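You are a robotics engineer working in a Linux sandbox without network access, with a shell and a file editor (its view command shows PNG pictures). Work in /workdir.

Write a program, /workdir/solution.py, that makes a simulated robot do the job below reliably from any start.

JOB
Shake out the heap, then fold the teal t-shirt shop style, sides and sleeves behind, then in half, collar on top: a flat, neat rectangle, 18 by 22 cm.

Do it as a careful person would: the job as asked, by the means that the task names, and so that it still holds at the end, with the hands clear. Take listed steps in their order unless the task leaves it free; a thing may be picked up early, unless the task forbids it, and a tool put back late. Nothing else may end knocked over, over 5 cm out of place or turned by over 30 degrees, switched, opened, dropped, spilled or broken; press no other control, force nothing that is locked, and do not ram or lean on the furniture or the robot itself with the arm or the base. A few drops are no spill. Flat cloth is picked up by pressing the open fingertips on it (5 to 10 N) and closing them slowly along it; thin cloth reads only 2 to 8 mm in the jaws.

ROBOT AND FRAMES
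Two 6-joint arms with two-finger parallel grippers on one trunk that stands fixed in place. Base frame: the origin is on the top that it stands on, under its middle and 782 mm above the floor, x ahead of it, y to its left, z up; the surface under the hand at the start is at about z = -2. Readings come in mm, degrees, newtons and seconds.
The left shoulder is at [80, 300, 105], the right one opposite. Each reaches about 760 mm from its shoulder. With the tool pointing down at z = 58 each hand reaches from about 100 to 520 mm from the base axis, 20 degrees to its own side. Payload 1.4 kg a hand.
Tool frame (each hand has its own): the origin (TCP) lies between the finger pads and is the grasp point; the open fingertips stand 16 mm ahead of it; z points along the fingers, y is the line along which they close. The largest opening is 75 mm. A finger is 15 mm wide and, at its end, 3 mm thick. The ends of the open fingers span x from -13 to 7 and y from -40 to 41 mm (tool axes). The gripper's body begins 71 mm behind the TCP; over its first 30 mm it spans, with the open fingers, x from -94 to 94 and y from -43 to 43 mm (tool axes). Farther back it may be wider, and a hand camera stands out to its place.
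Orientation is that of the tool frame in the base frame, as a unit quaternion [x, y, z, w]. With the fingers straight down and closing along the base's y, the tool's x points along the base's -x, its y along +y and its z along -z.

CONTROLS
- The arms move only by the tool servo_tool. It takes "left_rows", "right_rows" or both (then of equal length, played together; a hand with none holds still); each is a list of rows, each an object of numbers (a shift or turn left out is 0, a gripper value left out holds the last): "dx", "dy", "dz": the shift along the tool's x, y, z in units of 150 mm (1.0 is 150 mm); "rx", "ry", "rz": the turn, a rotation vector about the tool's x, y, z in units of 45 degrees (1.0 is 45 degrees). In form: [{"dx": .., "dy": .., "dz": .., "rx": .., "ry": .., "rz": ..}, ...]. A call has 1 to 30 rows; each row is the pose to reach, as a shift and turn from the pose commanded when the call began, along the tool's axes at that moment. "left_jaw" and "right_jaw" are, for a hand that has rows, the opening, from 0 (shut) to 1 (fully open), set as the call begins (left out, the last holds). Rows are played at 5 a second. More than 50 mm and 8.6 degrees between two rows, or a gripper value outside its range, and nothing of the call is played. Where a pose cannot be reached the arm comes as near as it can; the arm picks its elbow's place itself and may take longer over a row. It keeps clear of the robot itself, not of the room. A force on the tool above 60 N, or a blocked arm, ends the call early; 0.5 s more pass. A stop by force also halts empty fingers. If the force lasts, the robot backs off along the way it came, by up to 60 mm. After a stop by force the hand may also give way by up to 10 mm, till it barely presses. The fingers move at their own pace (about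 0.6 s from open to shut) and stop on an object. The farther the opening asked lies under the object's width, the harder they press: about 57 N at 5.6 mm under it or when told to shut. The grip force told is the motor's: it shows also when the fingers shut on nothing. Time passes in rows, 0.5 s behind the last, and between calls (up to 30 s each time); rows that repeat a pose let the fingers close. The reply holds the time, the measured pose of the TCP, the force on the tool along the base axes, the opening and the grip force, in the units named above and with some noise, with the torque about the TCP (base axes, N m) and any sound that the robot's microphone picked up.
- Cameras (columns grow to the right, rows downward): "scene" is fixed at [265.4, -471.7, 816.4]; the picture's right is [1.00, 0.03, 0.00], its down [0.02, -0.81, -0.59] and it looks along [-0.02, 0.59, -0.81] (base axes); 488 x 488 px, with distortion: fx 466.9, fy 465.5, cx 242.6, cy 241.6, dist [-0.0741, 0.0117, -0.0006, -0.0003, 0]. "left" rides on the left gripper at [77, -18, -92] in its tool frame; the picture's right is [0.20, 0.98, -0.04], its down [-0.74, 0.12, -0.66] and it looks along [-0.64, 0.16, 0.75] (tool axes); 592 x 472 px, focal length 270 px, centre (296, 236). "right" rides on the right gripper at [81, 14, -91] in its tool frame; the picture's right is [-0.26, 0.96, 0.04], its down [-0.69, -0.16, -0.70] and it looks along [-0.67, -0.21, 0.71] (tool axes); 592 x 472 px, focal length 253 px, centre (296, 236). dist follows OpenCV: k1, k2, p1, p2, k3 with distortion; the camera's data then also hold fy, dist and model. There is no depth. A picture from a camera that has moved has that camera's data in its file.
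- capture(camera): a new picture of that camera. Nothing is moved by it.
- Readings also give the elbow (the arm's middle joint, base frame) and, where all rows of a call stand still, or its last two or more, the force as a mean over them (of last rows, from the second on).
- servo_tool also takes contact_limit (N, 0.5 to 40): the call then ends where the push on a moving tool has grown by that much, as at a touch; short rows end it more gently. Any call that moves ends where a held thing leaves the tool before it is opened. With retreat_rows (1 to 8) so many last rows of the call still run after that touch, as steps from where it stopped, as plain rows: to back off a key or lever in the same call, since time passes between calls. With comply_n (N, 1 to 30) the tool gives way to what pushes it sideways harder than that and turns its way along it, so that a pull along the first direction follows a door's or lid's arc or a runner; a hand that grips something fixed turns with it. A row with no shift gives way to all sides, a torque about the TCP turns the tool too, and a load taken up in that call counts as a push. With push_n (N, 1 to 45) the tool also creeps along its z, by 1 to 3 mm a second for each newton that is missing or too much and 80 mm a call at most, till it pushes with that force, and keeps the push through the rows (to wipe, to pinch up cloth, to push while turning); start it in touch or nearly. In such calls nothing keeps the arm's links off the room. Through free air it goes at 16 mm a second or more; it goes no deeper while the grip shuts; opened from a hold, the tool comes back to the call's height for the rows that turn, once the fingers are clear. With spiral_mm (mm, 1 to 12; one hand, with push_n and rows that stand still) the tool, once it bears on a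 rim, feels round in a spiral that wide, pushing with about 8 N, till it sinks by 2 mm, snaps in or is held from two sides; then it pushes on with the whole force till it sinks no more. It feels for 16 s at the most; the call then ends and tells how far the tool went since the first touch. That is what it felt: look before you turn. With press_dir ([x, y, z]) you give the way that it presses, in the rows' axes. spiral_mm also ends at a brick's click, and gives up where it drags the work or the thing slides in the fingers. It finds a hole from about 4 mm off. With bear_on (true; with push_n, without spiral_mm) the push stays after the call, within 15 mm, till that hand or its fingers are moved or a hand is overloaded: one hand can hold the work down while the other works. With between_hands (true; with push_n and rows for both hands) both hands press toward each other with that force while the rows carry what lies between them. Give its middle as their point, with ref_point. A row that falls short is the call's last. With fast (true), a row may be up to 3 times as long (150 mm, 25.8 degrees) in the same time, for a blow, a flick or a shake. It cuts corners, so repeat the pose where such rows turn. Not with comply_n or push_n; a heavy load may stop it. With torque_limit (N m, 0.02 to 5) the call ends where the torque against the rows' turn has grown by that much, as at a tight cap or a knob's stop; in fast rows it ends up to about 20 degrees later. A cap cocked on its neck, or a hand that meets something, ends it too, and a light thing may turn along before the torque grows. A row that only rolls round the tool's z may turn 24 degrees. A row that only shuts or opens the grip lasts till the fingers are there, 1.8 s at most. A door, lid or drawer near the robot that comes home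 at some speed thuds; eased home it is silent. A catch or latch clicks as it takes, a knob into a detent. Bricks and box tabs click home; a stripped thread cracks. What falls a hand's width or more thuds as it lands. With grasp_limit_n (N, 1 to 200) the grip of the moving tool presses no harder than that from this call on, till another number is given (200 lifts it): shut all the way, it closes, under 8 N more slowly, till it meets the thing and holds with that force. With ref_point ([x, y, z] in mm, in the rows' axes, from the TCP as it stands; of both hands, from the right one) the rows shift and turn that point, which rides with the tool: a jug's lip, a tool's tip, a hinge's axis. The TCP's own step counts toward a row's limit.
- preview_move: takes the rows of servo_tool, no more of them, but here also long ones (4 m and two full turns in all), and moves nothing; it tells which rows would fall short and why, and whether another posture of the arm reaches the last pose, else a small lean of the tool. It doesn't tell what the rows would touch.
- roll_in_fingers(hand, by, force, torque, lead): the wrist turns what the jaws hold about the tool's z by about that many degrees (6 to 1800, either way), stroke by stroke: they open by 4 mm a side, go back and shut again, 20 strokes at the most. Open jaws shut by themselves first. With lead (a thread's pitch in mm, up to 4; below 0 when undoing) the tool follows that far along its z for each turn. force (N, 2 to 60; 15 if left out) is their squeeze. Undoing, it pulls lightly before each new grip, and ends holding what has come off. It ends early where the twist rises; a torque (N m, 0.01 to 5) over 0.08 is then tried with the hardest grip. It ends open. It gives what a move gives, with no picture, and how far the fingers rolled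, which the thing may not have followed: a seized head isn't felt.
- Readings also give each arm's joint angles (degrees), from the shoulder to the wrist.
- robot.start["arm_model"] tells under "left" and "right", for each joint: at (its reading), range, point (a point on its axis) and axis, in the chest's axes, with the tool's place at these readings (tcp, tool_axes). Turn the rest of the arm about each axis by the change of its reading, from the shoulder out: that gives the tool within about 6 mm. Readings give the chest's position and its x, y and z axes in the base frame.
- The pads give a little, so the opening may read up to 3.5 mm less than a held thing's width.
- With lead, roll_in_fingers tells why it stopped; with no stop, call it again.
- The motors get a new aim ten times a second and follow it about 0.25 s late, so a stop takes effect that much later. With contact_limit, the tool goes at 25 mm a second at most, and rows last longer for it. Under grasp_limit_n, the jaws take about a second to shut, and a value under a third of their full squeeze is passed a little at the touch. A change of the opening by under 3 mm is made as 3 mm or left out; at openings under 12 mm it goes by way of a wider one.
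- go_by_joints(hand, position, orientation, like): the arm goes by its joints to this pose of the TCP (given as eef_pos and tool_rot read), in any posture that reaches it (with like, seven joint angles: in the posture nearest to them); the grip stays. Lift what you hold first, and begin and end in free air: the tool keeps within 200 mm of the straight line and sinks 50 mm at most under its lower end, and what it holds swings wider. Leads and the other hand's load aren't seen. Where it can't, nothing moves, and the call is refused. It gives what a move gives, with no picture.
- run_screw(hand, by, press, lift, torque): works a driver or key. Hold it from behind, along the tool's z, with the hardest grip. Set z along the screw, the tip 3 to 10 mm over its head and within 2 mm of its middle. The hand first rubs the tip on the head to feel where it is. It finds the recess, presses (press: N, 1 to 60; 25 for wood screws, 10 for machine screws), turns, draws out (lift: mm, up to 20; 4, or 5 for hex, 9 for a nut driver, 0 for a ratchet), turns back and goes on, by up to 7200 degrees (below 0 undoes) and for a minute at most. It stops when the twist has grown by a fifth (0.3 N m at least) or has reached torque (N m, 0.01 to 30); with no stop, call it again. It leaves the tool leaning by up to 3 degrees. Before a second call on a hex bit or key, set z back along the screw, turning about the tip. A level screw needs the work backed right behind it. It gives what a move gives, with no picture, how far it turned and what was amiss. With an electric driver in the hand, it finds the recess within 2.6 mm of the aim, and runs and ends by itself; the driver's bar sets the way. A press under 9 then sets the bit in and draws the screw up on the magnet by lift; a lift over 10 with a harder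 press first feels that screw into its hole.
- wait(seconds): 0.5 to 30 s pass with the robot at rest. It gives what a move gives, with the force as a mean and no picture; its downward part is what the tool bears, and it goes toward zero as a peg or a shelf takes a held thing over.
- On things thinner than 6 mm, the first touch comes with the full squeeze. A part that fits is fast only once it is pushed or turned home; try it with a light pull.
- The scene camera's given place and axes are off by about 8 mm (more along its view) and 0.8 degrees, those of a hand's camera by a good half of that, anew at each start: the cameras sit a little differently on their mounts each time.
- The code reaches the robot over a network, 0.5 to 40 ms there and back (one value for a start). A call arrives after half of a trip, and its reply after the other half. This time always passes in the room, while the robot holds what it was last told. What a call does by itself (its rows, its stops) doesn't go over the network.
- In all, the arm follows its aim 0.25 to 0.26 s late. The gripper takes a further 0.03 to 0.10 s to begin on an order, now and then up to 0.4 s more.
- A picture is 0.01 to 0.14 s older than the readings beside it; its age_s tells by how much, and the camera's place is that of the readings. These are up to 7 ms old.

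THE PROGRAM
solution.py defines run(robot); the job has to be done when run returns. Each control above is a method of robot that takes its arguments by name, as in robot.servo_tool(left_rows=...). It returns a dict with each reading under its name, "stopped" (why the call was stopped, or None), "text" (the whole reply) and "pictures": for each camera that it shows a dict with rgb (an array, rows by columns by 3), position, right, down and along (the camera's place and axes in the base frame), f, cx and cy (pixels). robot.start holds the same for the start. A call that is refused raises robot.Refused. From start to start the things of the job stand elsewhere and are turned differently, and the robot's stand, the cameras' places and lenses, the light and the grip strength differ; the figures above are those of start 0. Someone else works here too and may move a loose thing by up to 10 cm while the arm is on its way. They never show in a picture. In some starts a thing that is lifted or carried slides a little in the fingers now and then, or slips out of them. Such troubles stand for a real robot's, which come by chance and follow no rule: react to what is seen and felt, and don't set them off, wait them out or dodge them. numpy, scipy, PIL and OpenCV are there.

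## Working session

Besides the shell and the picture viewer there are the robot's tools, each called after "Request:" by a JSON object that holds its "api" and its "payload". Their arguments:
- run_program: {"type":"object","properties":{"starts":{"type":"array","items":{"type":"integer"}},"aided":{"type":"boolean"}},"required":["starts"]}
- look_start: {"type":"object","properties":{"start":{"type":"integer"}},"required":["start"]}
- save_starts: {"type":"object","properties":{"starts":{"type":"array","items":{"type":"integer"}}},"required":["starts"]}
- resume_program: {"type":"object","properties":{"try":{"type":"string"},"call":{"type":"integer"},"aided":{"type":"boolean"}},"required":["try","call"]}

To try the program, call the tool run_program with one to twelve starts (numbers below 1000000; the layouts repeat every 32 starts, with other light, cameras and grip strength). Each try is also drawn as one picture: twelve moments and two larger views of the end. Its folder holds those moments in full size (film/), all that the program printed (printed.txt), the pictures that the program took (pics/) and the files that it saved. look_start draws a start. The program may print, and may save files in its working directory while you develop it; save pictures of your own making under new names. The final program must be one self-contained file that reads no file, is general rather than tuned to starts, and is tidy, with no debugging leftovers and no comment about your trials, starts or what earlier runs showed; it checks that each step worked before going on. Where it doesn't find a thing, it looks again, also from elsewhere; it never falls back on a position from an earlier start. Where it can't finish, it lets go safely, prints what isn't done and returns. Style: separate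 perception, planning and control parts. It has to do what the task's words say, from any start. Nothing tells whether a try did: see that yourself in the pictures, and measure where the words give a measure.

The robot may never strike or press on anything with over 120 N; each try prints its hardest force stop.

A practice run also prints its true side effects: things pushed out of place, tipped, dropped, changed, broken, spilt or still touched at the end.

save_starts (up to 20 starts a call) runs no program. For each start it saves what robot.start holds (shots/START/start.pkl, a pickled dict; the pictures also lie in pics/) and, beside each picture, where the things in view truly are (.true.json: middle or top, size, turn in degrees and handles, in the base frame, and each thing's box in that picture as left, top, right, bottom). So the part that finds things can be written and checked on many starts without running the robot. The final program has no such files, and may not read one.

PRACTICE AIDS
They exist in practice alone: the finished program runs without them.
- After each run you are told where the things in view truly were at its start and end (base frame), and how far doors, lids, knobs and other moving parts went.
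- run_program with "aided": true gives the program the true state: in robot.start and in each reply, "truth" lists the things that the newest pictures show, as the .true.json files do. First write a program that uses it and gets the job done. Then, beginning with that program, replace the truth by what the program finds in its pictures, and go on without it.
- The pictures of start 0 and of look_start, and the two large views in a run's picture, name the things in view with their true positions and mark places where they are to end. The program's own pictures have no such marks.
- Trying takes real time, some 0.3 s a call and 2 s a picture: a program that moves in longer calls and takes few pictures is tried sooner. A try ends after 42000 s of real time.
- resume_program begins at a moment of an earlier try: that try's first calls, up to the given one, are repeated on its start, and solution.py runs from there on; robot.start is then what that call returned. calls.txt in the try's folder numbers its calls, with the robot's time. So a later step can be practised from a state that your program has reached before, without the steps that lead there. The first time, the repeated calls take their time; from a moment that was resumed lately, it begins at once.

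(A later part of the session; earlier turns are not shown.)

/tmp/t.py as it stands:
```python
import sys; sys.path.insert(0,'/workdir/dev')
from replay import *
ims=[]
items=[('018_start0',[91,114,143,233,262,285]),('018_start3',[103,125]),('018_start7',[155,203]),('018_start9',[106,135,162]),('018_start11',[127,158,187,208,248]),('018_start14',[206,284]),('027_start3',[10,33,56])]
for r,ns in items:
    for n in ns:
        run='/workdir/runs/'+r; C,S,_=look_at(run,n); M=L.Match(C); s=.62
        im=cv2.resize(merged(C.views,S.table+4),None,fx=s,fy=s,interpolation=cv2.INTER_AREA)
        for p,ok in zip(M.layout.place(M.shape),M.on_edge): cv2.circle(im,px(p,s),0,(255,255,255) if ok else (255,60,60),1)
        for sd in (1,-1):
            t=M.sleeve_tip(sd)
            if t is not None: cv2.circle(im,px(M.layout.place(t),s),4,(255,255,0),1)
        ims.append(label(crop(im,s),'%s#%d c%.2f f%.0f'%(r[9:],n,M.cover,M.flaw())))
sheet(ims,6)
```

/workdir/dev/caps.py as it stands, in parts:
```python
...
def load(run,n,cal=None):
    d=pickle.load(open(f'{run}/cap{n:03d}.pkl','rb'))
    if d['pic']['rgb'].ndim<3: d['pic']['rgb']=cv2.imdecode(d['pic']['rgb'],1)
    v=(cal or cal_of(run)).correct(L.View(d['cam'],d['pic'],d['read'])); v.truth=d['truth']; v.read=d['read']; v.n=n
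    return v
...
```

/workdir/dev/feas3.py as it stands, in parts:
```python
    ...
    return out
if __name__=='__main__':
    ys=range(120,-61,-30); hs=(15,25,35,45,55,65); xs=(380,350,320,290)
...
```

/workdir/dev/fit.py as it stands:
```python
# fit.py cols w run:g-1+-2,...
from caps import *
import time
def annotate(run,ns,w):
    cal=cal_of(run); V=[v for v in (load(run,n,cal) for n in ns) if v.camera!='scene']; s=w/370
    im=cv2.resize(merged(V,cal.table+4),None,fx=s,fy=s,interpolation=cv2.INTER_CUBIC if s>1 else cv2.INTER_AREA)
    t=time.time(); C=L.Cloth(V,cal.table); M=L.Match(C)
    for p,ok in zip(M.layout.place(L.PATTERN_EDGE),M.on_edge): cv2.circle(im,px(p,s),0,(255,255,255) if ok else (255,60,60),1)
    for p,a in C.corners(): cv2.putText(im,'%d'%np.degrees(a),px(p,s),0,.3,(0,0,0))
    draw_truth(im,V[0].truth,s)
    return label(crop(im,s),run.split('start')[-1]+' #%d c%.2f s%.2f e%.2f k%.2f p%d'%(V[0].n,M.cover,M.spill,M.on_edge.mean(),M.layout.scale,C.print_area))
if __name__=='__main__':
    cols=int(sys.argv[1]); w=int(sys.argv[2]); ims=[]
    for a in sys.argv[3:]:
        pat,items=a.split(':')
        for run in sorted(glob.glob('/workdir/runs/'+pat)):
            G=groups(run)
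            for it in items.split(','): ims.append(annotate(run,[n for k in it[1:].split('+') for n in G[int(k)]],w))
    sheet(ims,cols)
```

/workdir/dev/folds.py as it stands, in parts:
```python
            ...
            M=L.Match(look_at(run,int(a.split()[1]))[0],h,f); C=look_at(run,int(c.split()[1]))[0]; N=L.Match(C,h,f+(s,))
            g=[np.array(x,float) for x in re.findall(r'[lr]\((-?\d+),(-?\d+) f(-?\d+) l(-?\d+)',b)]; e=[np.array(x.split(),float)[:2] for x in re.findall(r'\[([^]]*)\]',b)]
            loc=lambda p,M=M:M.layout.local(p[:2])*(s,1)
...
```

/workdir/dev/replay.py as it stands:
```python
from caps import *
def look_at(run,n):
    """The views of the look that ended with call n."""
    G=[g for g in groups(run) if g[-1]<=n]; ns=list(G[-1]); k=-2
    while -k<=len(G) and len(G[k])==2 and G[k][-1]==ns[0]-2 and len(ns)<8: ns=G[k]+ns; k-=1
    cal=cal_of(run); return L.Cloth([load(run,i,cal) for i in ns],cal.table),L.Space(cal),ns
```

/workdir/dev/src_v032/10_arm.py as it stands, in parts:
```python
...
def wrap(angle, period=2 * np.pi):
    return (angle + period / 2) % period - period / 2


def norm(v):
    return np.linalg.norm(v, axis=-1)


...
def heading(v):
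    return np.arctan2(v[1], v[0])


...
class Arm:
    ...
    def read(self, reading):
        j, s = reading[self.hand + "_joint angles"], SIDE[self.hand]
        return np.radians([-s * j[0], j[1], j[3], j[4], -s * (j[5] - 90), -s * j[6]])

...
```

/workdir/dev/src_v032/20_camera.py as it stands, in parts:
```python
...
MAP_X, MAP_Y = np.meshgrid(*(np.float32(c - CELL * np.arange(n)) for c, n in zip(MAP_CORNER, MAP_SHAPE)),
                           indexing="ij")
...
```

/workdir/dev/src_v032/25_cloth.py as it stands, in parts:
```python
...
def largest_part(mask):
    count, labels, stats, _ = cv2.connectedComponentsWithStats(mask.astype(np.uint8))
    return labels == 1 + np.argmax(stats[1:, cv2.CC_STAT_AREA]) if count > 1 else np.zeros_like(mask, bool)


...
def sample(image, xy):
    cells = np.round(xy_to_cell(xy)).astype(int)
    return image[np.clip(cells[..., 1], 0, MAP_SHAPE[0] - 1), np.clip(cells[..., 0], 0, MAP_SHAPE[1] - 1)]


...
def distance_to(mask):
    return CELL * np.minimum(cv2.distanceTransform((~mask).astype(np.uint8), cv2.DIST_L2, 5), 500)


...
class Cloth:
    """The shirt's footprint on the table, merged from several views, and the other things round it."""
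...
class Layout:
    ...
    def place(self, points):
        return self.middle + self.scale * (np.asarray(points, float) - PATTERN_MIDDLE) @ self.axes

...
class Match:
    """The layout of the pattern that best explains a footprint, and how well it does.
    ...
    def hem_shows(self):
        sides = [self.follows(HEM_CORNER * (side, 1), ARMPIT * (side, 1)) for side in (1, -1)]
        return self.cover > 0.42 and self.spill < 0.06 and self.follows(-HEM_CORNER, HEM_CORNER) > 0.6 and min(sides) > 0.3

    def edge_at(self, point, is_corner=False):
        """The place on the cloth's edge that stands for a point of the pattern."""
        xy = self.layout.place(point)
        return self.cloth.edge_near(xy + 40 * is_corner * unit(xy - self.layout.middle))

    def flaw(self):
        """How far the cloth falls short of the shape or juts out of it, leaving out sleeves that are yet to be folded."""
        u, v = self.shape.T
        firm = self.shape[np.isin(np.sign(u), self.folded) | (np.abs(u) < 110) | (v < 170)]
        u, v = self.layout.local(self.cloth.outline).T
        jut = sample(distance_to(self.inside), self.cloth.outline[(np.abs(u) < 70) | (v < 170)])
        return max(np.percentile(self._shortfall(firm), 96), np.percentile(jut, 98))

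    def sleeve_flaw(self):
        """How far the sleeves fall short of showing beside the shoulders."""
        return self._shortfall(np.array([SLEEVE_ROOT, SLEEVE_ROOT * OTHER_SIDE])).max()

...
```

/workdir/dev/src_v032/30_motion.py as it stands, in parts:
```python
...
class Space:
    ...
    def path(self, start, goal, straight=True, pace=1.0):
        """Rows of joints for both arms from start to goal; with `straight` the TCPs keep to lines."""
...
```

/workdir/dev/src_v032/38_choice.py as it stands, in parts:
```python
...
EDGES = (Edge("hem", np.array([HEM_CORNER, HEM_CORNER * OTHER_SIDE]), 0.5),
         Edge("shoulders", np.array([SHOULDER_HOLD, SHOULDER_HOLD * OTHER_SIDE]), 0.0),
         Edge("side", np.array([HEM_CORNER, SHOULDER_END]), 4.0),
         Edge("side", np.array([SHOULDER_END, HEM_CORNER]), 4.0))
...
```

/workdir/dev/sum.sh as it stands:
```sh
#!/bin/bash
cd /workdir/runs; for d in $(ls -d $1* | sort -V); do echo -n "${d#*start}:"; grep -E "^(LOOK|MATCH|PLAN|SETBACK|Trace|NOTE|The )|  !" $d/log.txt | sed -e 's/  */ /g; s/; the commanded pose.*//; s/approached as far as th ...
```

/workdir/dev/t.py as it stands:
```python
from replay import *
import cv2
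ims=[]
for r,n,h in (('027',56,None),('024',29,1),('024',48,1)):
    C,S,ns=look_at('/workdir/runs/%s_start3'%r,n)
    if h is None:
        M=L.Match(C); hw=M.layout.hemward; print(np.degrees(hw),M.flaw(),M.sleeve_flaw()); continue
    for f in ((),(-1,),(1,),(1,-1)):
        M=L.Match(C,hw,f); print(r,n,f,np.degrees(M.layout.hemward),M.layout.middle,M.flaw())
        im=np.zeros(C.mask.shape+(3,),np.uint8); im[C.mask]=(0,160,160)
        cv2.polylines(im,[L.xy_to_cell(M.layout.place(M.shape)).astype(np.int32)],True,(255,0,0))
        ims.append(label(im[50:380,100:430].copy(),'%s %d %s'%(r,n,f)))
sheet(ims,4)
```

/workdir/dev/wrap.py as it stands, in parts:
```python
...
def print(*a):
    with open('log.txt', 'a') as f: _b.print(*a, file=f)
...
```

```bash
cd /workdir/dev && grep -A9 "PLAN HALVE" ../runs/032_start107/log.txt | cut -d'|' -f1 | cut -c1-130;  grep -A5 "PLAN HALVE" ../runs/032_start117/log.txt | cut -d'|' -f1 | cut -c1-130 | head -6; head -2 looks.py; python3 looks.py 5 300 032_start119
```

```text
PLAN HALVE l(134,-26 f-89 l38) r(208,-119 f106 l38) [450.6 172.3  18.    0. ] [501.4  58.   18.    0. ]
  #236 t333.5 w2784 l[146 -4 70] F[1 -1 1] w26.0 r[212 -129 78] F[1 2 1] w26.0 
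  #239 t335.1 w2797 l[151 -17 4] F[-2 3 10] w25.8 r[213 -124 8] F[-2 -3 12] w25.8 
  #240 t335.8 w2807 l[152 -18 4] F[-1 2 11] w25.8 r[213 -123 8] F[0 -2 11] w25.8 
  #241 t337.3 w2832 l[153 -20 4] F[-0 -1 6] w2.1 r[217 -121 8] F[2 -0 8] w2.7 
  #242 t338.3 w2847 l[148 -6 10] F[0 0 -3] w1.9 r[212 -127 18] F[0 -0 -1] w2.7 
  #243 t343.0 w2921 l[449 180 26] F[0 -0 1] w1.9 r[502 50 28] F[-5 -4 -0] w2.7 
  #244 t344.4 w2947 l[450 180 25] F[-1 0 0] w21.8 r[502 50 26] F[3 2 1] w21.6 
  #245 t346.3 w2979 l[481 200 82] F[0 -1 -1] w21.8 r[534 68 81] F[-4 -2 -1] w21.6 
  #246 t349.3 w2987 l[272 124 358] F[0 0 0] w21.8 r[274 -125 357] F[1 0 2] w21.6 
PLAN HALVE l(139,-43 f-63 l38) r(238,-132 f117 l38) [476.5 136.2  18.    0. ] [494.4  -0.8  18.    0. ]
  #274 t396.5 w3653 l[131 -44 82] F[0 -2 1] w26.1 r[239 -128 84] F[1 0 1] w26.1 
  #277 t398.1 w3668 l[139 -58 21] F[-2 2 12] w26.1 r[238 -122 17] F[0 -4 18] w25.7 
  #278 t403.6 w3739 l[143 -59 22] F[-0 4 10] w0.0 r[243 -118 17] F[1 -2 14] w2.7 
  #279 t404.5 w3751 l[138 -49 24] F[0 0 -0] w0.0 r[240 -124 23] F[2 -0 -2] w2.7 
Setback: the cloth is not in the fingers
# looks.py cols w runglob:n,n | runglob:all | runglob:-1   (n = call number of a LOOK line, or index when negative)
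from replay import *Traceback (most recent call last):
  File "/workdir/dev/looks.py", line 6, in <module>
    pat,items=a.split(':')
    ^^^^^^^^^
ValueError: not enough values to unpack (expected 2, got 1)
```

View /workdir/view/m.jpg

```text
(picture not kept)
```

```bash
cd /workdir/dev && cat >> caps.py <<'E'
if os.path.exists('/workdir/view/m.jpg') and os.path.basename(sys.argv[0]) in ('looks.py','zoom.py','grips.py','sleeves.py','t.py'): os.remove('/workdir/view/m.jpg')
E
H=300 python3 zoom.py 6 250 032_start119:all
```

```text
(no output)
```

View /workdir/view/m.jpg

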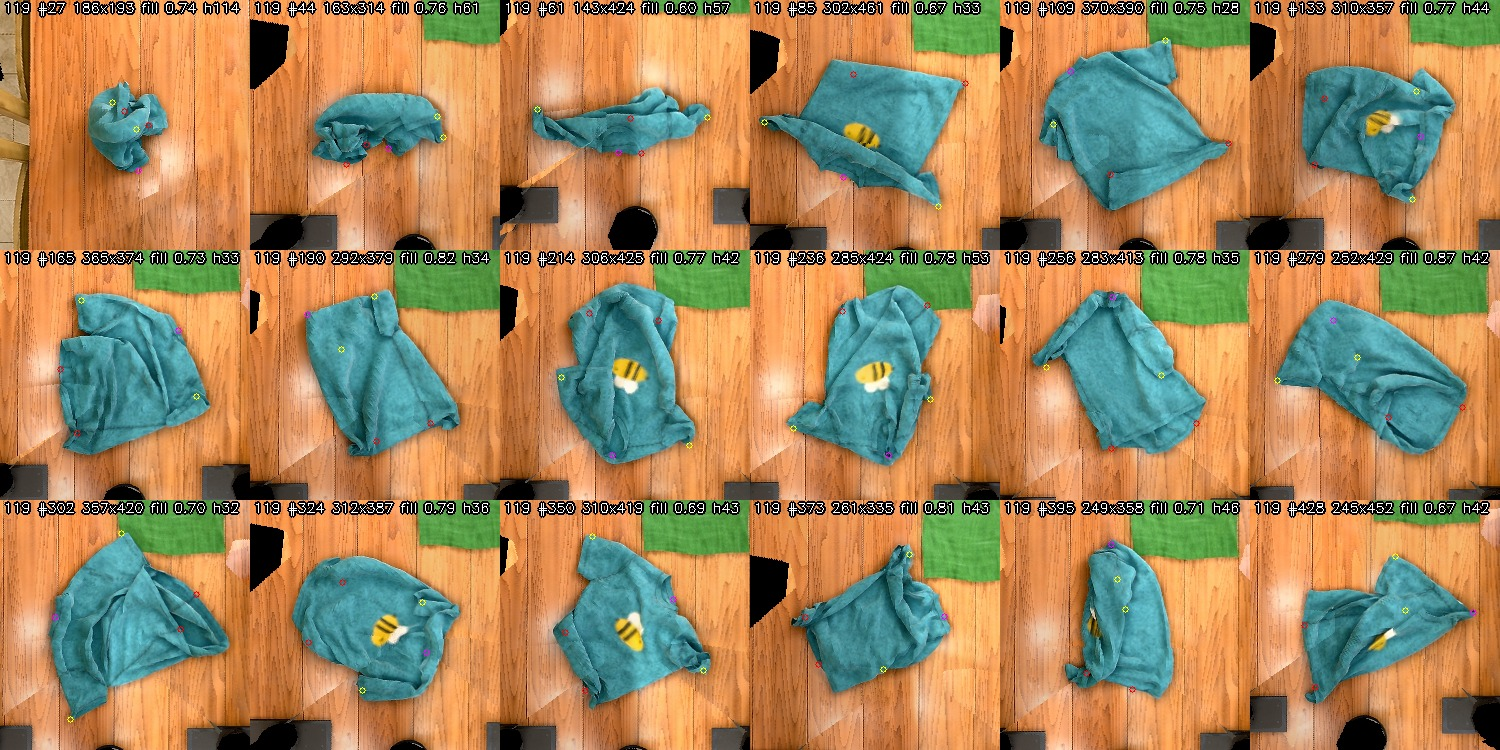

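```bash
cd /workdir/dev && cat > mkset.py <<'E'
# collects the spreading looks (cloth, truth, move made) of the given batches into set.pkl
from replay import *
import pickle
D=pickle.load(open('set.pkl','rb')) if os.path.exists('set.pkl') else []
have={(d['run'],d['n']) for d in D}
for b in sys.argv[1:]:
  for run in sorted(glob.glob('/workdir/runs/%s_*'%b)):
    ls=[l for l in open(run+'/log.txt') if l.startswith(('PLAN','LOOK'))]+['']
    for a,nx in zip(ls,ls[1:]):
        if a.startswith('LOOK') and len(a.split())>3 and (run.split('/')[-1],int(a.split()[1])) not in have:
            n=int(a.split()[1]); C,S,_=look_at(run,n); t=C.views[0].truth
            W=sum(s.astype(float) for _,s in C.layers); C.rgb=cv2.imencode('.jpg',(sum(r*s[...,None] for r,s in C.layers)/np.maximum(W,1)[...,None]).astype(np.uint8))[1]
            del C.views,C.layers; C.looks=C.looks.astype(np.uint8)
            import zlib
            D.append(dict(run=run.split('/')[-1],n=n,cloth=zlib.compress(pickle.dumps(C.__dict__)),truth=t,move=nx.split()[1] if nx.startswith('PLAN') else '',plan=nx))
pickle.dump(D,open('set.pkl','wb')); print(len(D))
E
cat > useset.py <<'E'
from replay import *
import pickle,zlib
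D=pickle.load(open('/workdir/dev/set.pkl','rb'))
def cloth(d):
    C=L.Cloth.__new__(L.Cloth); C.__dict__=pickle.loads(zlib.decompress(d['cloth'])); return C
def true_pts(d): return np.array(d['truth']['own_corners']+[d['truth']['neck']])[:,:2]
def errs(d,Y):
    T=true_pts(d); P=Y.place([L.HEM_CORNER,L.HEM_CORNER*L.OTHER_SIDE,L.NECK])
    return min(L.norm(P[:2]-T[:2]).max(),L.norm(P[1::-1]-T[:2]).max()),L.norm(P[2]-T[4]),abs(np.degrees(L.wrap(L.heading(T[:2].mean(0)-T[4])-Y.hemward)))
E
time python3 mkset.py 030 032; cat > t.py <<'E'
from useset import *
for d,e in zip(D,D[1:]+[None]):
    C=cloth(d)
    if C.area<0.42*L.PATTERN_AREA: continue
    M=L.Match(C); a,b,c=errs(d,M.layout)
    d['r']=(C.area/L.PATTERN_AREA,M.cover,M.spill,M.on_edge.mean(),M.is_open,M.hem_shows(),c,a,b)
R=np.array([d['r'] for d in D if 'r' in d],float); N=[d for d in D if 'r' in d]
op=R[:,4]>0; print(len(R),'open',op.sum(),'wrong',(op&(R[:,6]>35)).sum(),'hemshows',((R[:,5]>0)&~op).sum(),'closed right',(~op&(R[:,6]<35)).sum(),'of',(~op).sum())
for lo,hi in ((0,.25),(.25,.33),(.33,.38),(.38,.43),(.43,.5),(.5,.6),(.6,1)):
    k=(R[:,3]>=lo)&(R[:,3]<hi)&(R[:,1]>.62); print(lo,hi,k.sum(),(R[k,6]>35).sum())
print([(d['run'][2:].replace('_start',':'),d['n'],round(r[3],2),int(r[6])) for d,r in zip(N,R.tolist()) if r[4] and r[6]>35])
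E
time python3 t.py
```

```text
318
229 open 186 wrong 5 hemshows 2 closed right 28 of 43
0 0.25 0 0
0.25 0.33 9 5
0.33 0.38 6 2
0.38 0.43 18 3
0.43 0.5 33 0
0.5 0.6 34 0
0.6 1 95 0
[('2:110', 316, 0.42, 177), ('2:119', 165, 0.39, 78), ('2:119', 236, 0.35, 158), ('2:119', 256, 0.35, 152), ('2:119', 350, 0.39, 84)]
real	1m6.281s
user	0m49.948s
sys	0m4.748s

real	0m17.212s
user	0m15.442s
sys	0m0.173s
```

```bash
cd /workdir/dev && sed -n '/def flaw/,/def sleeve_tip/p' src_v030/25_cloth.py; sed -n 5,10p src_v030/39_folds.py; V=1 ./sum.sh 032_start110; grep PLAN ../runs/032_start110/log.txt | sed -n 4,14p;  H=330 python3 zoom.py 6 250 032_start110:88,112,135,159,181,203,228,251,273,294,316,338
```

```text
    def flaw(self):
        """How far the cloth juts out of the shape or falls short of it; spread sleeves are left out."""
        def counts(points):
            side = np.sign(points[:, 0])
            return np.isin(side, self.folded) | (side * points[:, 0] < 110) | (points[:, 1] < 170)

        short = sample(distance_to(self.cloth.mask), self.layout.place(self.shape[counts(self.shape)]))
        jut = sample(distance_to(self.inside), self.cloth.outline[counts(self.layout.local(self.cloth.outline))])
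        return max(np.percentile(short, 96), np.percentile(jut, 98))

    def sleeve_tip(self, side, within=55.0):
HEM_GRIP, SHOULDER_GRIP, COLLAR_GRIP = np.array([[153.0, 18], [147, 378], [68, 416]])
# Places of the two hands, in the pattern, where they pinch and where they pass in a side's fold and in the last one.
SIDE_FOLD = np.array([(HEM_GRIP + (15, 0), CUFF_HIGH), (HEM_GRIP, SHOULDER_GRIP)]), np.array([((26, 18), (-45, 306))])
HALF_FOLD = np.array([((95, 465), (-95, 465))]), np.array([((72, 50), (-72, 50))])
PACKET_EDGE = evenly(np.array([(-CREASE, 0), (CREASE, 0), (CREASE, FOLDED_LENGTH), (-CREASE, FOLDED_LENGTH)]), 60)
Gesture = collections.namedtuple("Gesture", "name tracks side", defaults=[0])
110: #27[.23] heap #45[.27] end #62[.46] corn<(390,30,-155) #88[f22 U(330,26,-77)] shou<(330,-80,-70) #112[f13 U(320,-83,-66)] shou<(330,80,70) #135[f55 U(342,14,49)] side<(330,60,70) #159[f7 U(357,70,78)] shou<(330,20,60) #181[.55] corn<(380,40,-165) #203[f94 U(371,-2,-157)] side<(330,-60,-70) #228[f81 U(335,-86,-88)] shou<(330,-80,-70) #251[f9 U(319,-83,-70)] shou<(330,-80,-70) #273[f11 U(316,-74,-69)] side<(330,-60,-70) #294[f7 U(344,-58,-73)] shou<(330,20,60) #316[f74s64 D(344,48,-120)] side<(330,-60,-70) #338[f87 U(326,-143,112)] hem>(320,30,60) #364[f13s0 D(316,43,54)][f13D(316,43,54)] SIDE- #381[f18D(320,41,55)] SIDE+ #396[f21D(315,45,55)] SLEEVE- #411[f23D(309,50,53)] SLEEVE+ #425[f22D(316,46,52)] SLIDE #440[f24D(375,48,36)] HALVE #457 PAT #466 |NOTE packet 168x209 fill 0.97 front 1| |The shirt is folded, 168 by 209 mm, with the collar on top.| t789.8 w7916
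PLAN shou<(330,-80,-70) l(402,201 f-15 l20) r(211,148 f69 l38)
PLAN shou<(330,80,70) l(354,101 f-26 l10) r(177,18 f69 l20)
PLAN side<(330,60,70) l(359,238 f-87 l10) r(152,2 f116 l10)
PLAN shou<(330,20,60) l(437,-111 f-67 l30) r(210,-63 f96 l38)
PLAN corn<(380,40,-165) l(334,191 f-95 l30) r(465,66 f6 l30)
PLAN side<(330,-60,-70) l(454,192 f-43 l10) r(147,58 f149 l10)
PLAN shou<(330,-80,-70) l(439,73 f-23 l20) r(216,66 f51 l38)
PLAN shou<(330,-80,-70) l(370,107 f-11 l10) r(177,22 f58 l20)
PLAN side<(330,-60,-70) l(141,1 f-110 l10) r(261,-307 f17 l10)
PLAN shou<(330,20,60) l(188,62 f-92 l38) r(404,127 f96 l38)
PLAN side<(330,-60,-70) l(513,99 f-69 l20) r(357,-172 f104 l10)
```

View /workdir/view/m.jpg

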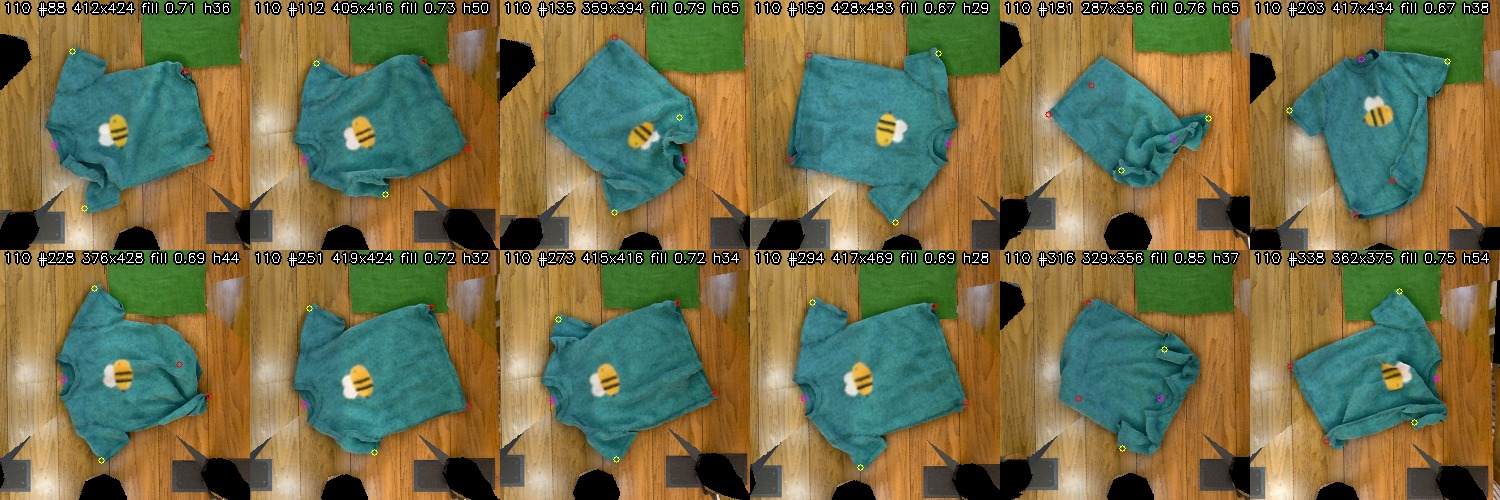

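```bash
cd /workdir/dev && cat > outcomes.py <<'E'
# outcomes of pattern moves: hold turn, lay turn, spans, and state after
from useset import *
import re
rows=[]
for d,e in zip(D,D[1:]):
    if d['run']==e['run'] and d['move'][:4] in ('shou','hem>','hem<','side'):
        log=open('/workdir/runs/%s/log.txt'%d['run']).read(); seg=log[log.index('LOOK %d '%d['n']):log.index('LOOK %d '%e['n'])+60]
        if 'SETBACK' in seg and 'let_go' not in seg: continue
        g=np.array(re.findall(r'[lr]\((-?\d+),(-?\d+) f(-?\d+) l(-?\d+)',d['plan']),float)
        P=[np.array([x.split() for x in re.findall(r' [lr]\[([^]]*)\]',l)],float) for l in seg.split('\n') if l.startswith('  #') and all(0.6<float(w)<12 for w in re.findall(r'\] w([\d.]+)',l))]
        lk=[l.split() for l in seg.split('\n') if l.startswith('LOOK')]
        turn=lambda a:np.degrees(L.wrap(L.heading(a[0,:2]-a[1,:2])-np.pi/2)); sp=lambda a:L.norm(a[0,:2]-a[1,:2])
        rows.append((d['move'].split('(')[0],turn(g),turn(P[-1]),sp(g),sp(P[-1]),float(lk[0][2][1:]),float(lk[-1][2][1:]),lk[0][4],lk[-1][4],d['run'][2:].replace('_start',':')+'#%d'%e['n']))
if __name__=='__main__':
  for name in sys.argv[1:]:
    print(name,'| '.join('%.0f>%.0f %.0f>%.0f a%.0f>%.0f %s %s '%(*r[1:5],r[5]*100,r[6]*100,r[8],r[9] if r[6]<.8 else '') for r in sorted(rows,key=lambda r:r[1]) if r[0]==name))
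E
python3 outcomes.py 'shou<' 'hem>' 'hem<' 'side<' 'side>' 'shou>'
```

```text
shou< -105>32 228>196 a69>80 f18  | -103>39 232>212 a70>80 f42  | -102>58 232>209 a97>55 f204 2:110#181 | -89>40 225>219 a74>88 f6  | -88>-66 223>230 a78>90 f9  | -81>18 222>250 a82>95 f7  | -79>23 228>240 a76>96 f4s2  | -78>53 182>179 a75>68 f29s87 2:99#129 | -74>-65 198>206 a87>86 f13  | -74>23 189>194 a65>82 f66s9  | -72>51 220>226 a75>88 f8s20  | -71>53 218>184 a82>74 f38s92 2:100#136 | -71>43 223>222 a84>87 f7  | -68>28 195>207 a71>77 f20 0:38#197 | -67>46 217>216 a84>78 f70s52 2:100#411 | -66>-66 211>211 a90>87 f11  | -65>68 195>188 a86>79 f55 2:110#135 | -61>-71 220>222 a88>91 f13  | -41>61 230>236 a88>91 f13s45  | 4>31 156>182 a79>85 f40  | 5>22 209>214 a82>83 f30s26  | 8>30 198>176 a76>86 f17s55  | 10>24 232>260 a73>94 f9  | 12>20 208>295 a75>99 f4s0  | 15>28 221>278 a80>86 f20  | 17>21 186>262 a77>97 f6s22  | 18>23 238>274 a90>97 f10  | 19>21 221>223 a94>95 f12s8  | 19>21 230>238 a93>95 f16s9  | 21>22 189>210 a76>76 f64 0:32#412 | 21>23 244>305 a82>96 f22  | 21>18 221>225 a90>87 f8  | 22>25 221>244 a96>94 f8  | 23>31 230>267 a88>90 f17s7  | 23>20 220>208 a92>93 f7s23  | 23>21 188>204 a76>85 f22  | 23>-68 228>261 a87>88 f17  | 23>24 208>222 a77>78 f19 0:38#225 | 24>19 212>228 a74>90 f8  | 26>29 220>222 a88>92 f6  | 27>26 219>240 a78>77 f34 0:38#246 | 27>20 229>224 a77>98 f6s0  | 28>33 233>246 a94>95 f4  | 28>57 212>214 a88>81 f19s45  | 28>58 230>243 a91>90 f25s14  | 30>20 226>217 a79>92 f6s26  | 31>75 208>215 a75>67 f65 0:52#127 | 31>42 206>188 a78>68 f92 0:34#165 | 31>32 227>239 a90>94 f18  | 32>22 228>236 a87>96 f9s0  | 33>55 163>169 a68>65 f76 2:99#151 | 34>21 224>250 a90>91 f17s6  | 34>54 224>256 a84>86 f36  | 35>57 198>210 a74>79 f45s95 2:100#158 | 36>39 209>202 a88>93 f8  | 39>29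 218>240 a77>91 f31s10  | 39>34 192>342 a65>90 f50  | 40>30 230>236 a91>93 f12  | 41>56 160>181 a64>66 f90 2:119#279 | 44>58 205>307 a76>96 f6s6  | 46>58 187>294 a72>94 f10s7  | 46>67 213>212 a76>60 f88 2:119#133 | 47>61 220>314 a75>100 f6s0  | 51>63 218>212 a88>89 f13s8  | 52>55 218>220 a86>87 f29  | 52>55 215>207 a82>79 f40 0:45#198 | 53>24 229>230 a93>94 f6s2  | 54>56 203>213 a81>88 f7s31  | 54>60 229>257 a83>89 f16s9  | 55>55 222>219 a85>82 f28  | 57>62 217>216 a82>93 f10s12  | 58>62 223>237 a91>94 f16s49  | 65>22 228>222 a91>94 f16s20  | 66>33 230>235 a71>90 f31  | 67>54 225>226 a85>85 f17  | 68>20 234>230 a95>93 f17s29  | 70>57 225>277 a85>94 f6s7  | 73>68 224>209 a74>67 f63 2:119#324 | 75>56 218>243 a85>95 f6s4  | 83>61 236>258 a68>83 f33s28  | 85>56 234>221 a93>95 f4s10  | 99>22 219>197 a75>68 f78 0:49#249 | 107>54 226>198 a95>70 f74s64 2:110#316 | 110>9 211>140 a91>45 f235 0:49#196 
hem> -98>35 262>268 a62>93 f10  | -69>21 261>271 a68>84 f62  | -62>58 230>234 a71>92 f13s0  | -61>-1 279>268 a93>71 f50 0:52#172 | -56>25 258>279 a82>67 f138 0:37#131 | -41>19 267>300 a70>88 f28s6  | -19>33 245>240 a66>64 f62s63 2:119#256 | -19>38 244>217 a77>77 f39s0 2:118#155 | -4>25 251>244 a71>74 f30 0:52#196 | 6>27 239>243 a85>87 f18s10  | 13>29 235>234 a83>79 f52s47 2:114#376 | 17>19 274>281 a84>90 f29  | 18>20 282>277 a78>81 f64  | 18>19 281>278 a76>78 f72 0:37#180 | 19>19 273>257 a76>73 f116 0:49#307 | 20>20 266>263 a68>76 f84 0:49#277 | 20>33 283>322 a63>50 f209 2:119#373 | 21>21 237>254 a86>88 f32  | 22>25 284>296 a93>96 f6s6  | 24>21 289>276 a85>82 f42  | 25>24 295>287 a95>96 f10s7  | 26>19 284>293 a67>76 f96 0:37#156 | 28>30 285>294 a91>95 f6s0  | 32>30 275>269 a90>92 f6  | 38>20 282>306 a85>97 f12  | 55>33 244>263 a79>84 f18  | 58>57 248>245 a89>82 f30s35  | 59>33 283>286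 a87>91 f13  | 59>56 277>267 a90>93 f6s3  | 59>56 274>283 a88>93 f8s10  | 61>58 275>283 a94>96 f9s0  | 61>48 272>275 a68>88 f35  | 68>1 161>209 a81>76 f32s57 2:118#411 | 79>35 262>268 a72>77 f83s0 2:117#152 
hem< 
side< -75>20 334>320 a95>75 f102s0 2:112#129 | -75>12 293>320 a72>71 f40 0:38#169 | -72>22 322>323 a87>76 f60s30 2:114#135 | -68>18 326>323 a80>82 f45  | -66>19 335>335 a85>78 f81 2:110#228 | -66>-64 335>346 a77>91 f48  | -61>-20 329>334 a78>96 f9s4  | -58>-22 355>341 a93>85 f30  | -41>-18 314>322 a79>97 f7  | -40>19 367>378 a78>84 f16s66  | -30>18 313>315 a70>71 f87 2:110#338 | -18>-26 350>341 a95>95 f16s0  | -18>-21 338>357 a74>93 f55s3  | 13>19 321>345 a77>84 f33  | 21>18 331>336 a87>95 f7  | 28>-41 283>283 a67>68 f126 2:118#358 | 29>-27 336>330 a71>95 f17s0  | 36>-25 329>348 a83>91 f30s16  | 56>18 276>287 a80>82 f45s64  | 63>64 332>345 a88>77 f35 2:118#134 | 109>-34 336>244 a65>72 f103s55 2:117#127 
side> -35>-20 345>353 a72>85 f44s45  | -34>-25 361>367 a72>85 f26s43  | -31>-29 347>355 a79>97 f7s9  | 55>19 301>340 a74>75 f53s92 2:99#104 
shou> 
```

```bash
cd /workdir/dev && cat > t.py <<'E'
from useset import *
out=[]
for d,e in zip(D,D[1:]):
    if d['run']==e['run'] and d['move'][:4]=='hem>':
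        M=L.Match(cloth(d)); N=L.Match(cloth(e)); P=L.EDGES[0].points
        tips=np.array([M.edge_at(p,True) for p in P]); T=true_pts(d)[:2]
        te=min(L.norm(tips-T).max(),L.norm(tips-T[::-1]).max())
        low=M.shape[:,1]<120
        out.append((L.norm(M.layout.place(P)-tips).max(),L.norm(tips[0]-tips[1]),M.on_edge[low].mean(),te,M.flaw(),N.flaw(),N.sleeve_flaw(),N.on_edge[low].mean(),d['run'][2:].replace('_start',':')+'#%d,%d'%(d['n'],e['n'])))
for o in sorted(out): print('miss %.0f w%.0f fol %.2f true %.0f f%.0f => f%.0f s%.0f fol %.2f %s'%o)
E
python3 t.py
```

```text
miss 3 w303 fol 0.99 true 14 f29 => f13 s3 fol 0.99 0:45#269,294
miss 6 w301 fol 0.96 true 9 f40 => f12 s0 fol 0.99 0:37#240,266
miss 7 w302 fol 0.96 true 9 f17 => f6 s0 fol 0.93 2:107#151,173
miss 7 w315 fol 0.98 true 13 f16 => f10 s7 fol 0.99 2:111#210,240
miss 8 w294 fol 0.99 true 3 f25 => f6 s3 fol 0.96 2:118#201,222
miss 8 w302 fol 0.99 true 9 f7 => f6 s6 fol 0.99 2:114#425,453
miss 8 w299 fol 0.97 true 7 f8 => f50 s52 fol 0.53 0:52#149,172
miss 10 w293 fol 0.96 true 6 f7 => f8 s10 fol 0.96 2:99#221,245
miss 10 w292 fol 0.93 true 11 f62 => f29 s0 fol 0.94 0:32#110,134
miss 11 w286 fol 0.96 true 8 f78 => f84 s20 fol 0.98 0:49#249,277
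miss 11 w290 fol 0.98 true 7 f84 => f116 s0 fol 0.00 0:49#277,307
miss 13 w283 fol 0.77 true 9 f101 => f10 s6 fol 0.90 0:45#84,110
miss 15 w286 fol 0.88 true 7 f128 => f28 s6 fol 0.98 2:107#84,108
miss 15 w303 fol 0.93 true 42 f72 => f64 s79 fol 0.88 0:37#180,204
miss 15 w306 fol 0.93 true 48 f138 => f96 s70 fol 0.91 0:37#131,156
miss 16 w294 fol 0.93 true 10 f50 => f6 s13 fol 0.96 0:57#336,361
miss 16 w309 fol 0.88 true 5 f22 => f42 s3 fol 0.83 0:32#433,457
miss 17 w301 fol 0.91 true 42 f96 => f72 s82 fol 0.93 0:37#156,180
miss 18 w294 fol 0.94 true 9 f16 => f9 s0 fol 0.97 2:115#349,376
miss 18 w281 fol 0.93 true 19 f103 => f83 s0 fol 0.08 2:117#127,152
miss 20 w267 fol 0.65 true 386 f66 => f62 s63 fol 0.55 2:119#236,256
miss 21 w305 fol 0.84 true 308 f89 => f209 s142 fol 0.85 2:119#350,373
miss 25 w279 fol 0.80 true 9 f40 => f138 s105 fol 0.93 0:37#109,131
miss 26 w268 fol 0.77 true 15 f16 => f30 s35 fol 0.71 2:115#161,185
miss 27 w280 fol 0.80 true 9 f127 => f62 s11 fol 0.93 0:32#85,110
miss 29 w255 fol 0.77 true 25 f20 => f32 s3 fol 0.63 0:44#128,153
miss 31 w291 fol 0.78 true 48 f92 => f35 s11 fol 0.48 0:34#165,196
miss 33 w271 fol 0.53 true 36 f50 => f30 s26 fol 0.65 0:52#172,196
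miss 36 w259 fol 0.66 true 15 f30 => f18 s10 fol 0.69 2:97#115,139
miss 38 w263 fol 0.71 true 53 f40 => f18 s14 fol 0.96 0:45#198,224
miss 38 w263 fol 0.71 true 7 f35 => f39 s0 fol 0.76 2:118#134,155
miss 40 w254 fol 0.72 true 32 f30 => f52 s47 fol 0.67 2:114#352,376
miss 56 w252 fol 0.62 true 34 f87 => f13 s0 fol 0.82 2:110#338,364
miss 109 w173 fol 0.06 true 13 f98 => f32 s57 fol 0.47 2:118#382,411
```

```bash
cd /workdir/dev && V=1 ./sum.sh 032_start118 | cut -c1-1200; H=380 python3 zoom.py 6 250 032_start118:84,106,134,155,178,201,222,250,336,358,382,411
```

```text
118: #24[.22] heap #41[.32] end #59[.30] ends<(410,50,-140) #84[.58] corn<(390,-50,150) #106[f11s0 D(380,-41,151)] side<(410,-70,150) #134[f35 U(397,-79,160)] hem>(300,70,40) #155[f39s0 D(335,72,44)] shou<(340,50,25) #178[f31s10 D(335,50,33)] shou<(350,-40,55) #201[f25s14 D(335,-47,59)] hem>(370,-40,55) #222[f6s3 D(360,-53,54)] shou<(330,120,25) #250[f6s2 D(327,126,24)][f6D(327,126,24)] SIDE- #273[f9D(327,127,22)] SLIDE #288[f9D(372,48,40)] SIDE+ #305 #311[.53] corn<(380,30,-155) #336[f139s2 D(316,54,120)] side<(360,-40,50) #358[.68] corn<(380,-40,150) #382[f98s0 D(365,0,79)] hem>(310,100,30) #411[f32s57 D(394,174,7)] shou<(340,60,25) #431[f17s55 D(334,79,23)] shou<(340,40,25) #450 |Traceback (most recent call last):| t693.1 w7692
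```

View /workdir/view/m.jpg

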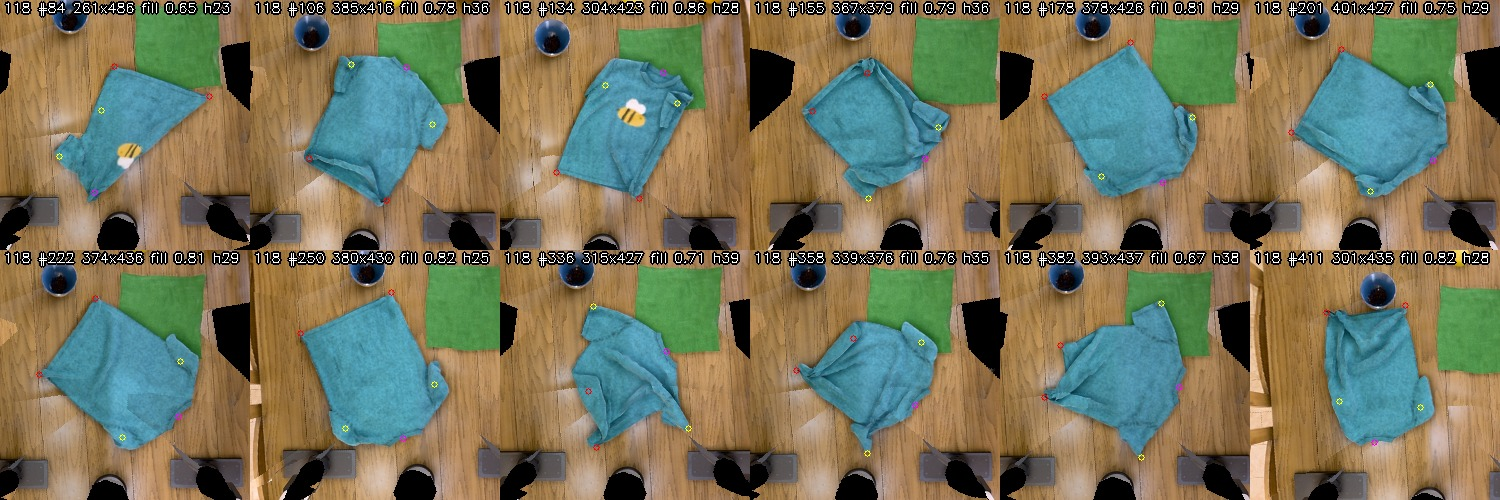

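```bash
cd /workdir/dev && cat > t.py <<'E'
from useset import *
import re
for run in sorted({d['run'] for d in D}):
    ds=[d for d in D if d['run']==run]; Cs=[cloth(d) for d in ds]
    st=np.mean([C.standing for C in Cs],0)>.5; G=L.distance_to(st)
    best=(1e9,)
    for l in open('/workdir/runs/%s/log.txt'%run):
        if l.startswith('  #'):
            for p in re.findall(r' [lr]\[([^]]*)\]',l):
                p=np.array(p.split(),float)
                if p[2]<90: best=min(best,(float(L.sample(G,p)),l.split()[0],p.tolist()))
    def corner(C):
        m=L.largest_part(C.others&~C.standing); k=np.argmin((L.MAP_X-L.MAP_Y)[m]); return np.array([L.MAP_X[m][k],L.MAP_Y[m][k]])
    c=np.array([corner(C) for C in Cs]); mv=L.norm(np.diff(c,axis=0))
    print(run[2:],'%.0f'%best[0],*best[1:],'seen %d/%d'%(sum(C.standing.any() for C in Cs),len(Cs)),[(d['move'][:5],d['n'],int(m)) for d,m in zip(ds,mv) if m>7])
E
python3 t.py
```

```text
0_start32 195 #117 [591.0, -22.0, 23.0] seen 13/13 [('ends<', 58, 22), ('hem>(', 85, 50), ('hem>(', 110, 22), ('shou<', 134, 76), ('FREE-', 161, 18), ('hem>(', 433, 62), ('shou<', 457, 34), ('shou<', 480, 8)]
0_start34 1000 #109 [311.0, 289.0, 89.0] seen 0/8 [('corn<', 108, 12), ('shou<', 137, 12)]
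0_start37 139 #164 [599.0, -44.0, 10.0] seen 17/17 [('corn<', 44, 24), ('corn<', 67, 22), ('corn<', 88, 79), ('hem>(', 109, 70), ('hem>(', 131, 32), ('hem>(', 156, 24), ('shou<', 219, 50), ('hem>(', 240, 40), ('FOLD+', 266, 20), ('heap', 341, 26), ('ends<', 375, 28), ('shou<', 398, 92)]
0_start38 132 #456 [517.0, 204.0, 12.0] seen 13/13 [('corn<', 123, 122), ('side<', 144, 32), ('shou<', 169, 84), ('shou<', 197, 187), ('shou<', 225, 114), ('side<', 246, 235), ('shou<', 274, 180)]
0_start39 262 #222 [574.0, 43.0, 17.0] seen 8/8 [('corn<', 86, 7), ('corn<', 108, 7), ('side<', 131, 8), ('shou<', 157, 42)]
0_start40 232 #272 [562.0, -58.0, 21.0] seen 8/8 [('shou<', 108, 42), ('shou<', 130, 70), ('shou<', 152, 18)]
0_start42 145 #215 [542.0, 40.0, 79.0] seen 7/7 [('ends<', 58, 44), ('corn<', 82, 73), ('side<', 105, 139), ('shou<', 129, 124)]
0_start44 165 #146 [576.0, -34.0, 29.0] seen 8/8 [('ends<', 56, 14), ('shou<', 80, 30), ('hem>(', 128, 14), ('shou<', 153, 10)]
0_start45 1000 #101 [371.0, 193.0, 59.0] seen 0/13 []
0_start49 146 #285 [553.0, -8.0, 14.0] seen 16/16 [('corn<', 87, 24), ('shou<', 115, 144), ('shou<', 145, 223), ('shou<', 173, 136), ('corn<', 196, 62), ('shou<', 226, 101), ('hem>(', 249, 68), ('hem>(', 277, 37), ('shou<', 307, 80), ('FOLD+', 329, 70)]
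0_start52 90 #180 [610.0, -26.0, 23.0] seen 14/14 [('corn<', 127, 111), ('hem>(', 149, 111), ('shou<', 196, 30), ('shou<', 217, 30), ('FREE+', 237, 62)]
0_start57 1000 #101 [128.0, 78.0, 27.0] seen 0/11 [('corn<', 86, 42), ('shou<', 108, 12), ('FREE+', 130, 30), ('hem>(', 336, 68)]
2_start100 184 #217 [579.0, 85.0, 12.0] seen 17/17 [('ends<', 61, 54), ('side<', 88, 54), ('shou<', 112, 52), ('shou<', 136, 52), ('side>', 158, 52), ('SIDE+', 181, 52), ('ends<', 296, 36), ('end', 320, 36), ('ends<', 340, 56), ('side<', 364, 56), ('shou<', 388, 54), ('side<', 411, 34)]
2_start107 210 #167 [590.0, 11.0, 84.0] seen 8/8 [('ends<', 61, 66), ('hem>(', 84, 150), ('shou<', 108, 120), ('shou<', 130, 14), ('hem>(', 151, 8)]
2_start110 1000 #104 [185.0, 19.0, 24.0] seen 0/16 [('shou<', 112, 28), ('side<', 135, 28), ('shou<', 159, 56), ('corn<', 181, 92), ('side<', 203, 109), ('shou<', 228, 50)]
2_start111 1000 #103 [176.0, 120.0, 87.0] seen 0/9 [('ends<', 73, 65), ('side<', 102, 14), ('side<', 129, 113), ('shou<', 155, 70)]
2_start112 234 #368 [580.0, 71.0, 79.0] seen 18/18 [('corn<', 84, 70), ('side<', 108, 70), ('shou<', 153, 12), ('shou<', 197, 56), ('side<', 257, 14), ('SIDE-', 367, 64), ('corn<', 416, 56), ('corn<', 439, 56)]
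2_start114 1000 #104 [163.0, 75.0, 26.0] seen 0/17 [('corn<', 87, 54), ('side<', 111, 105), ('shou<', 135, 82), ('ends<', 283, 66), ('shou<', 308, 71), ('shou<', 331, 12), ('hem>(', 352, 8), ('shou<', 376, 10)]
2_start115 1000 #105 [145.0, 95.0, 25.0] seen 0/17 []
2_start117 117 #249 [575.0, -37.0, 18.0] seen 10/10 [('ends<', 61, 28), ('corn<', 83, 26), ('side<', 104, 36), ('hem>(', 127, 38), ('shou<', 196, 28)]
2_start118 68 #402 [596.0, 70.0, 89.0] seen 17/17 [('ends<', 59, 68), ('corn<', 84, 100), ('side<', 106, 14), ('hem>(', 134, 186), ('shou<', 155, 41), ('shou<', 178, 143), ('hem>(', 201, 36), ('shou<', 222, 158), ('corn<', 311, 112), ('side<', 336, 161), ('hem>(', 382, 100), ('shou<', 411, 32)]
2_start119 1000 #102 [153.0, 81.0, 23.0] seen 0/17 [('corn<', 165, 10), ('corn<', 190, 50), ('corn<', 214, 10), ('hem>(', 236, 48), ('shou<', 256, 28), ('corn<', 279, 44), ('shou<', 302, 44), ('corn<', 373, 24)]
2_start97 1000 #104 [150.0, 69.0, 26.0] seen 6/17 [('ends<', 58, 8), ('corn<', 86, 15), ('hem>(', 115, 10), ('corn<', 290, 68), ('side<', 314, 100), ('shou<', 337, 66), ('shou<', 401, 18)]
2_start99 1000 #105 [278.0, 144.0, 83.0] seen 0/19 [('side>', 79, 8), ('shou<', 104, 8), ('shou<', 129, 16), ('corn<', 151, 28), ('shou<', 175, 28), ('corn<', 428, 34)]
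```

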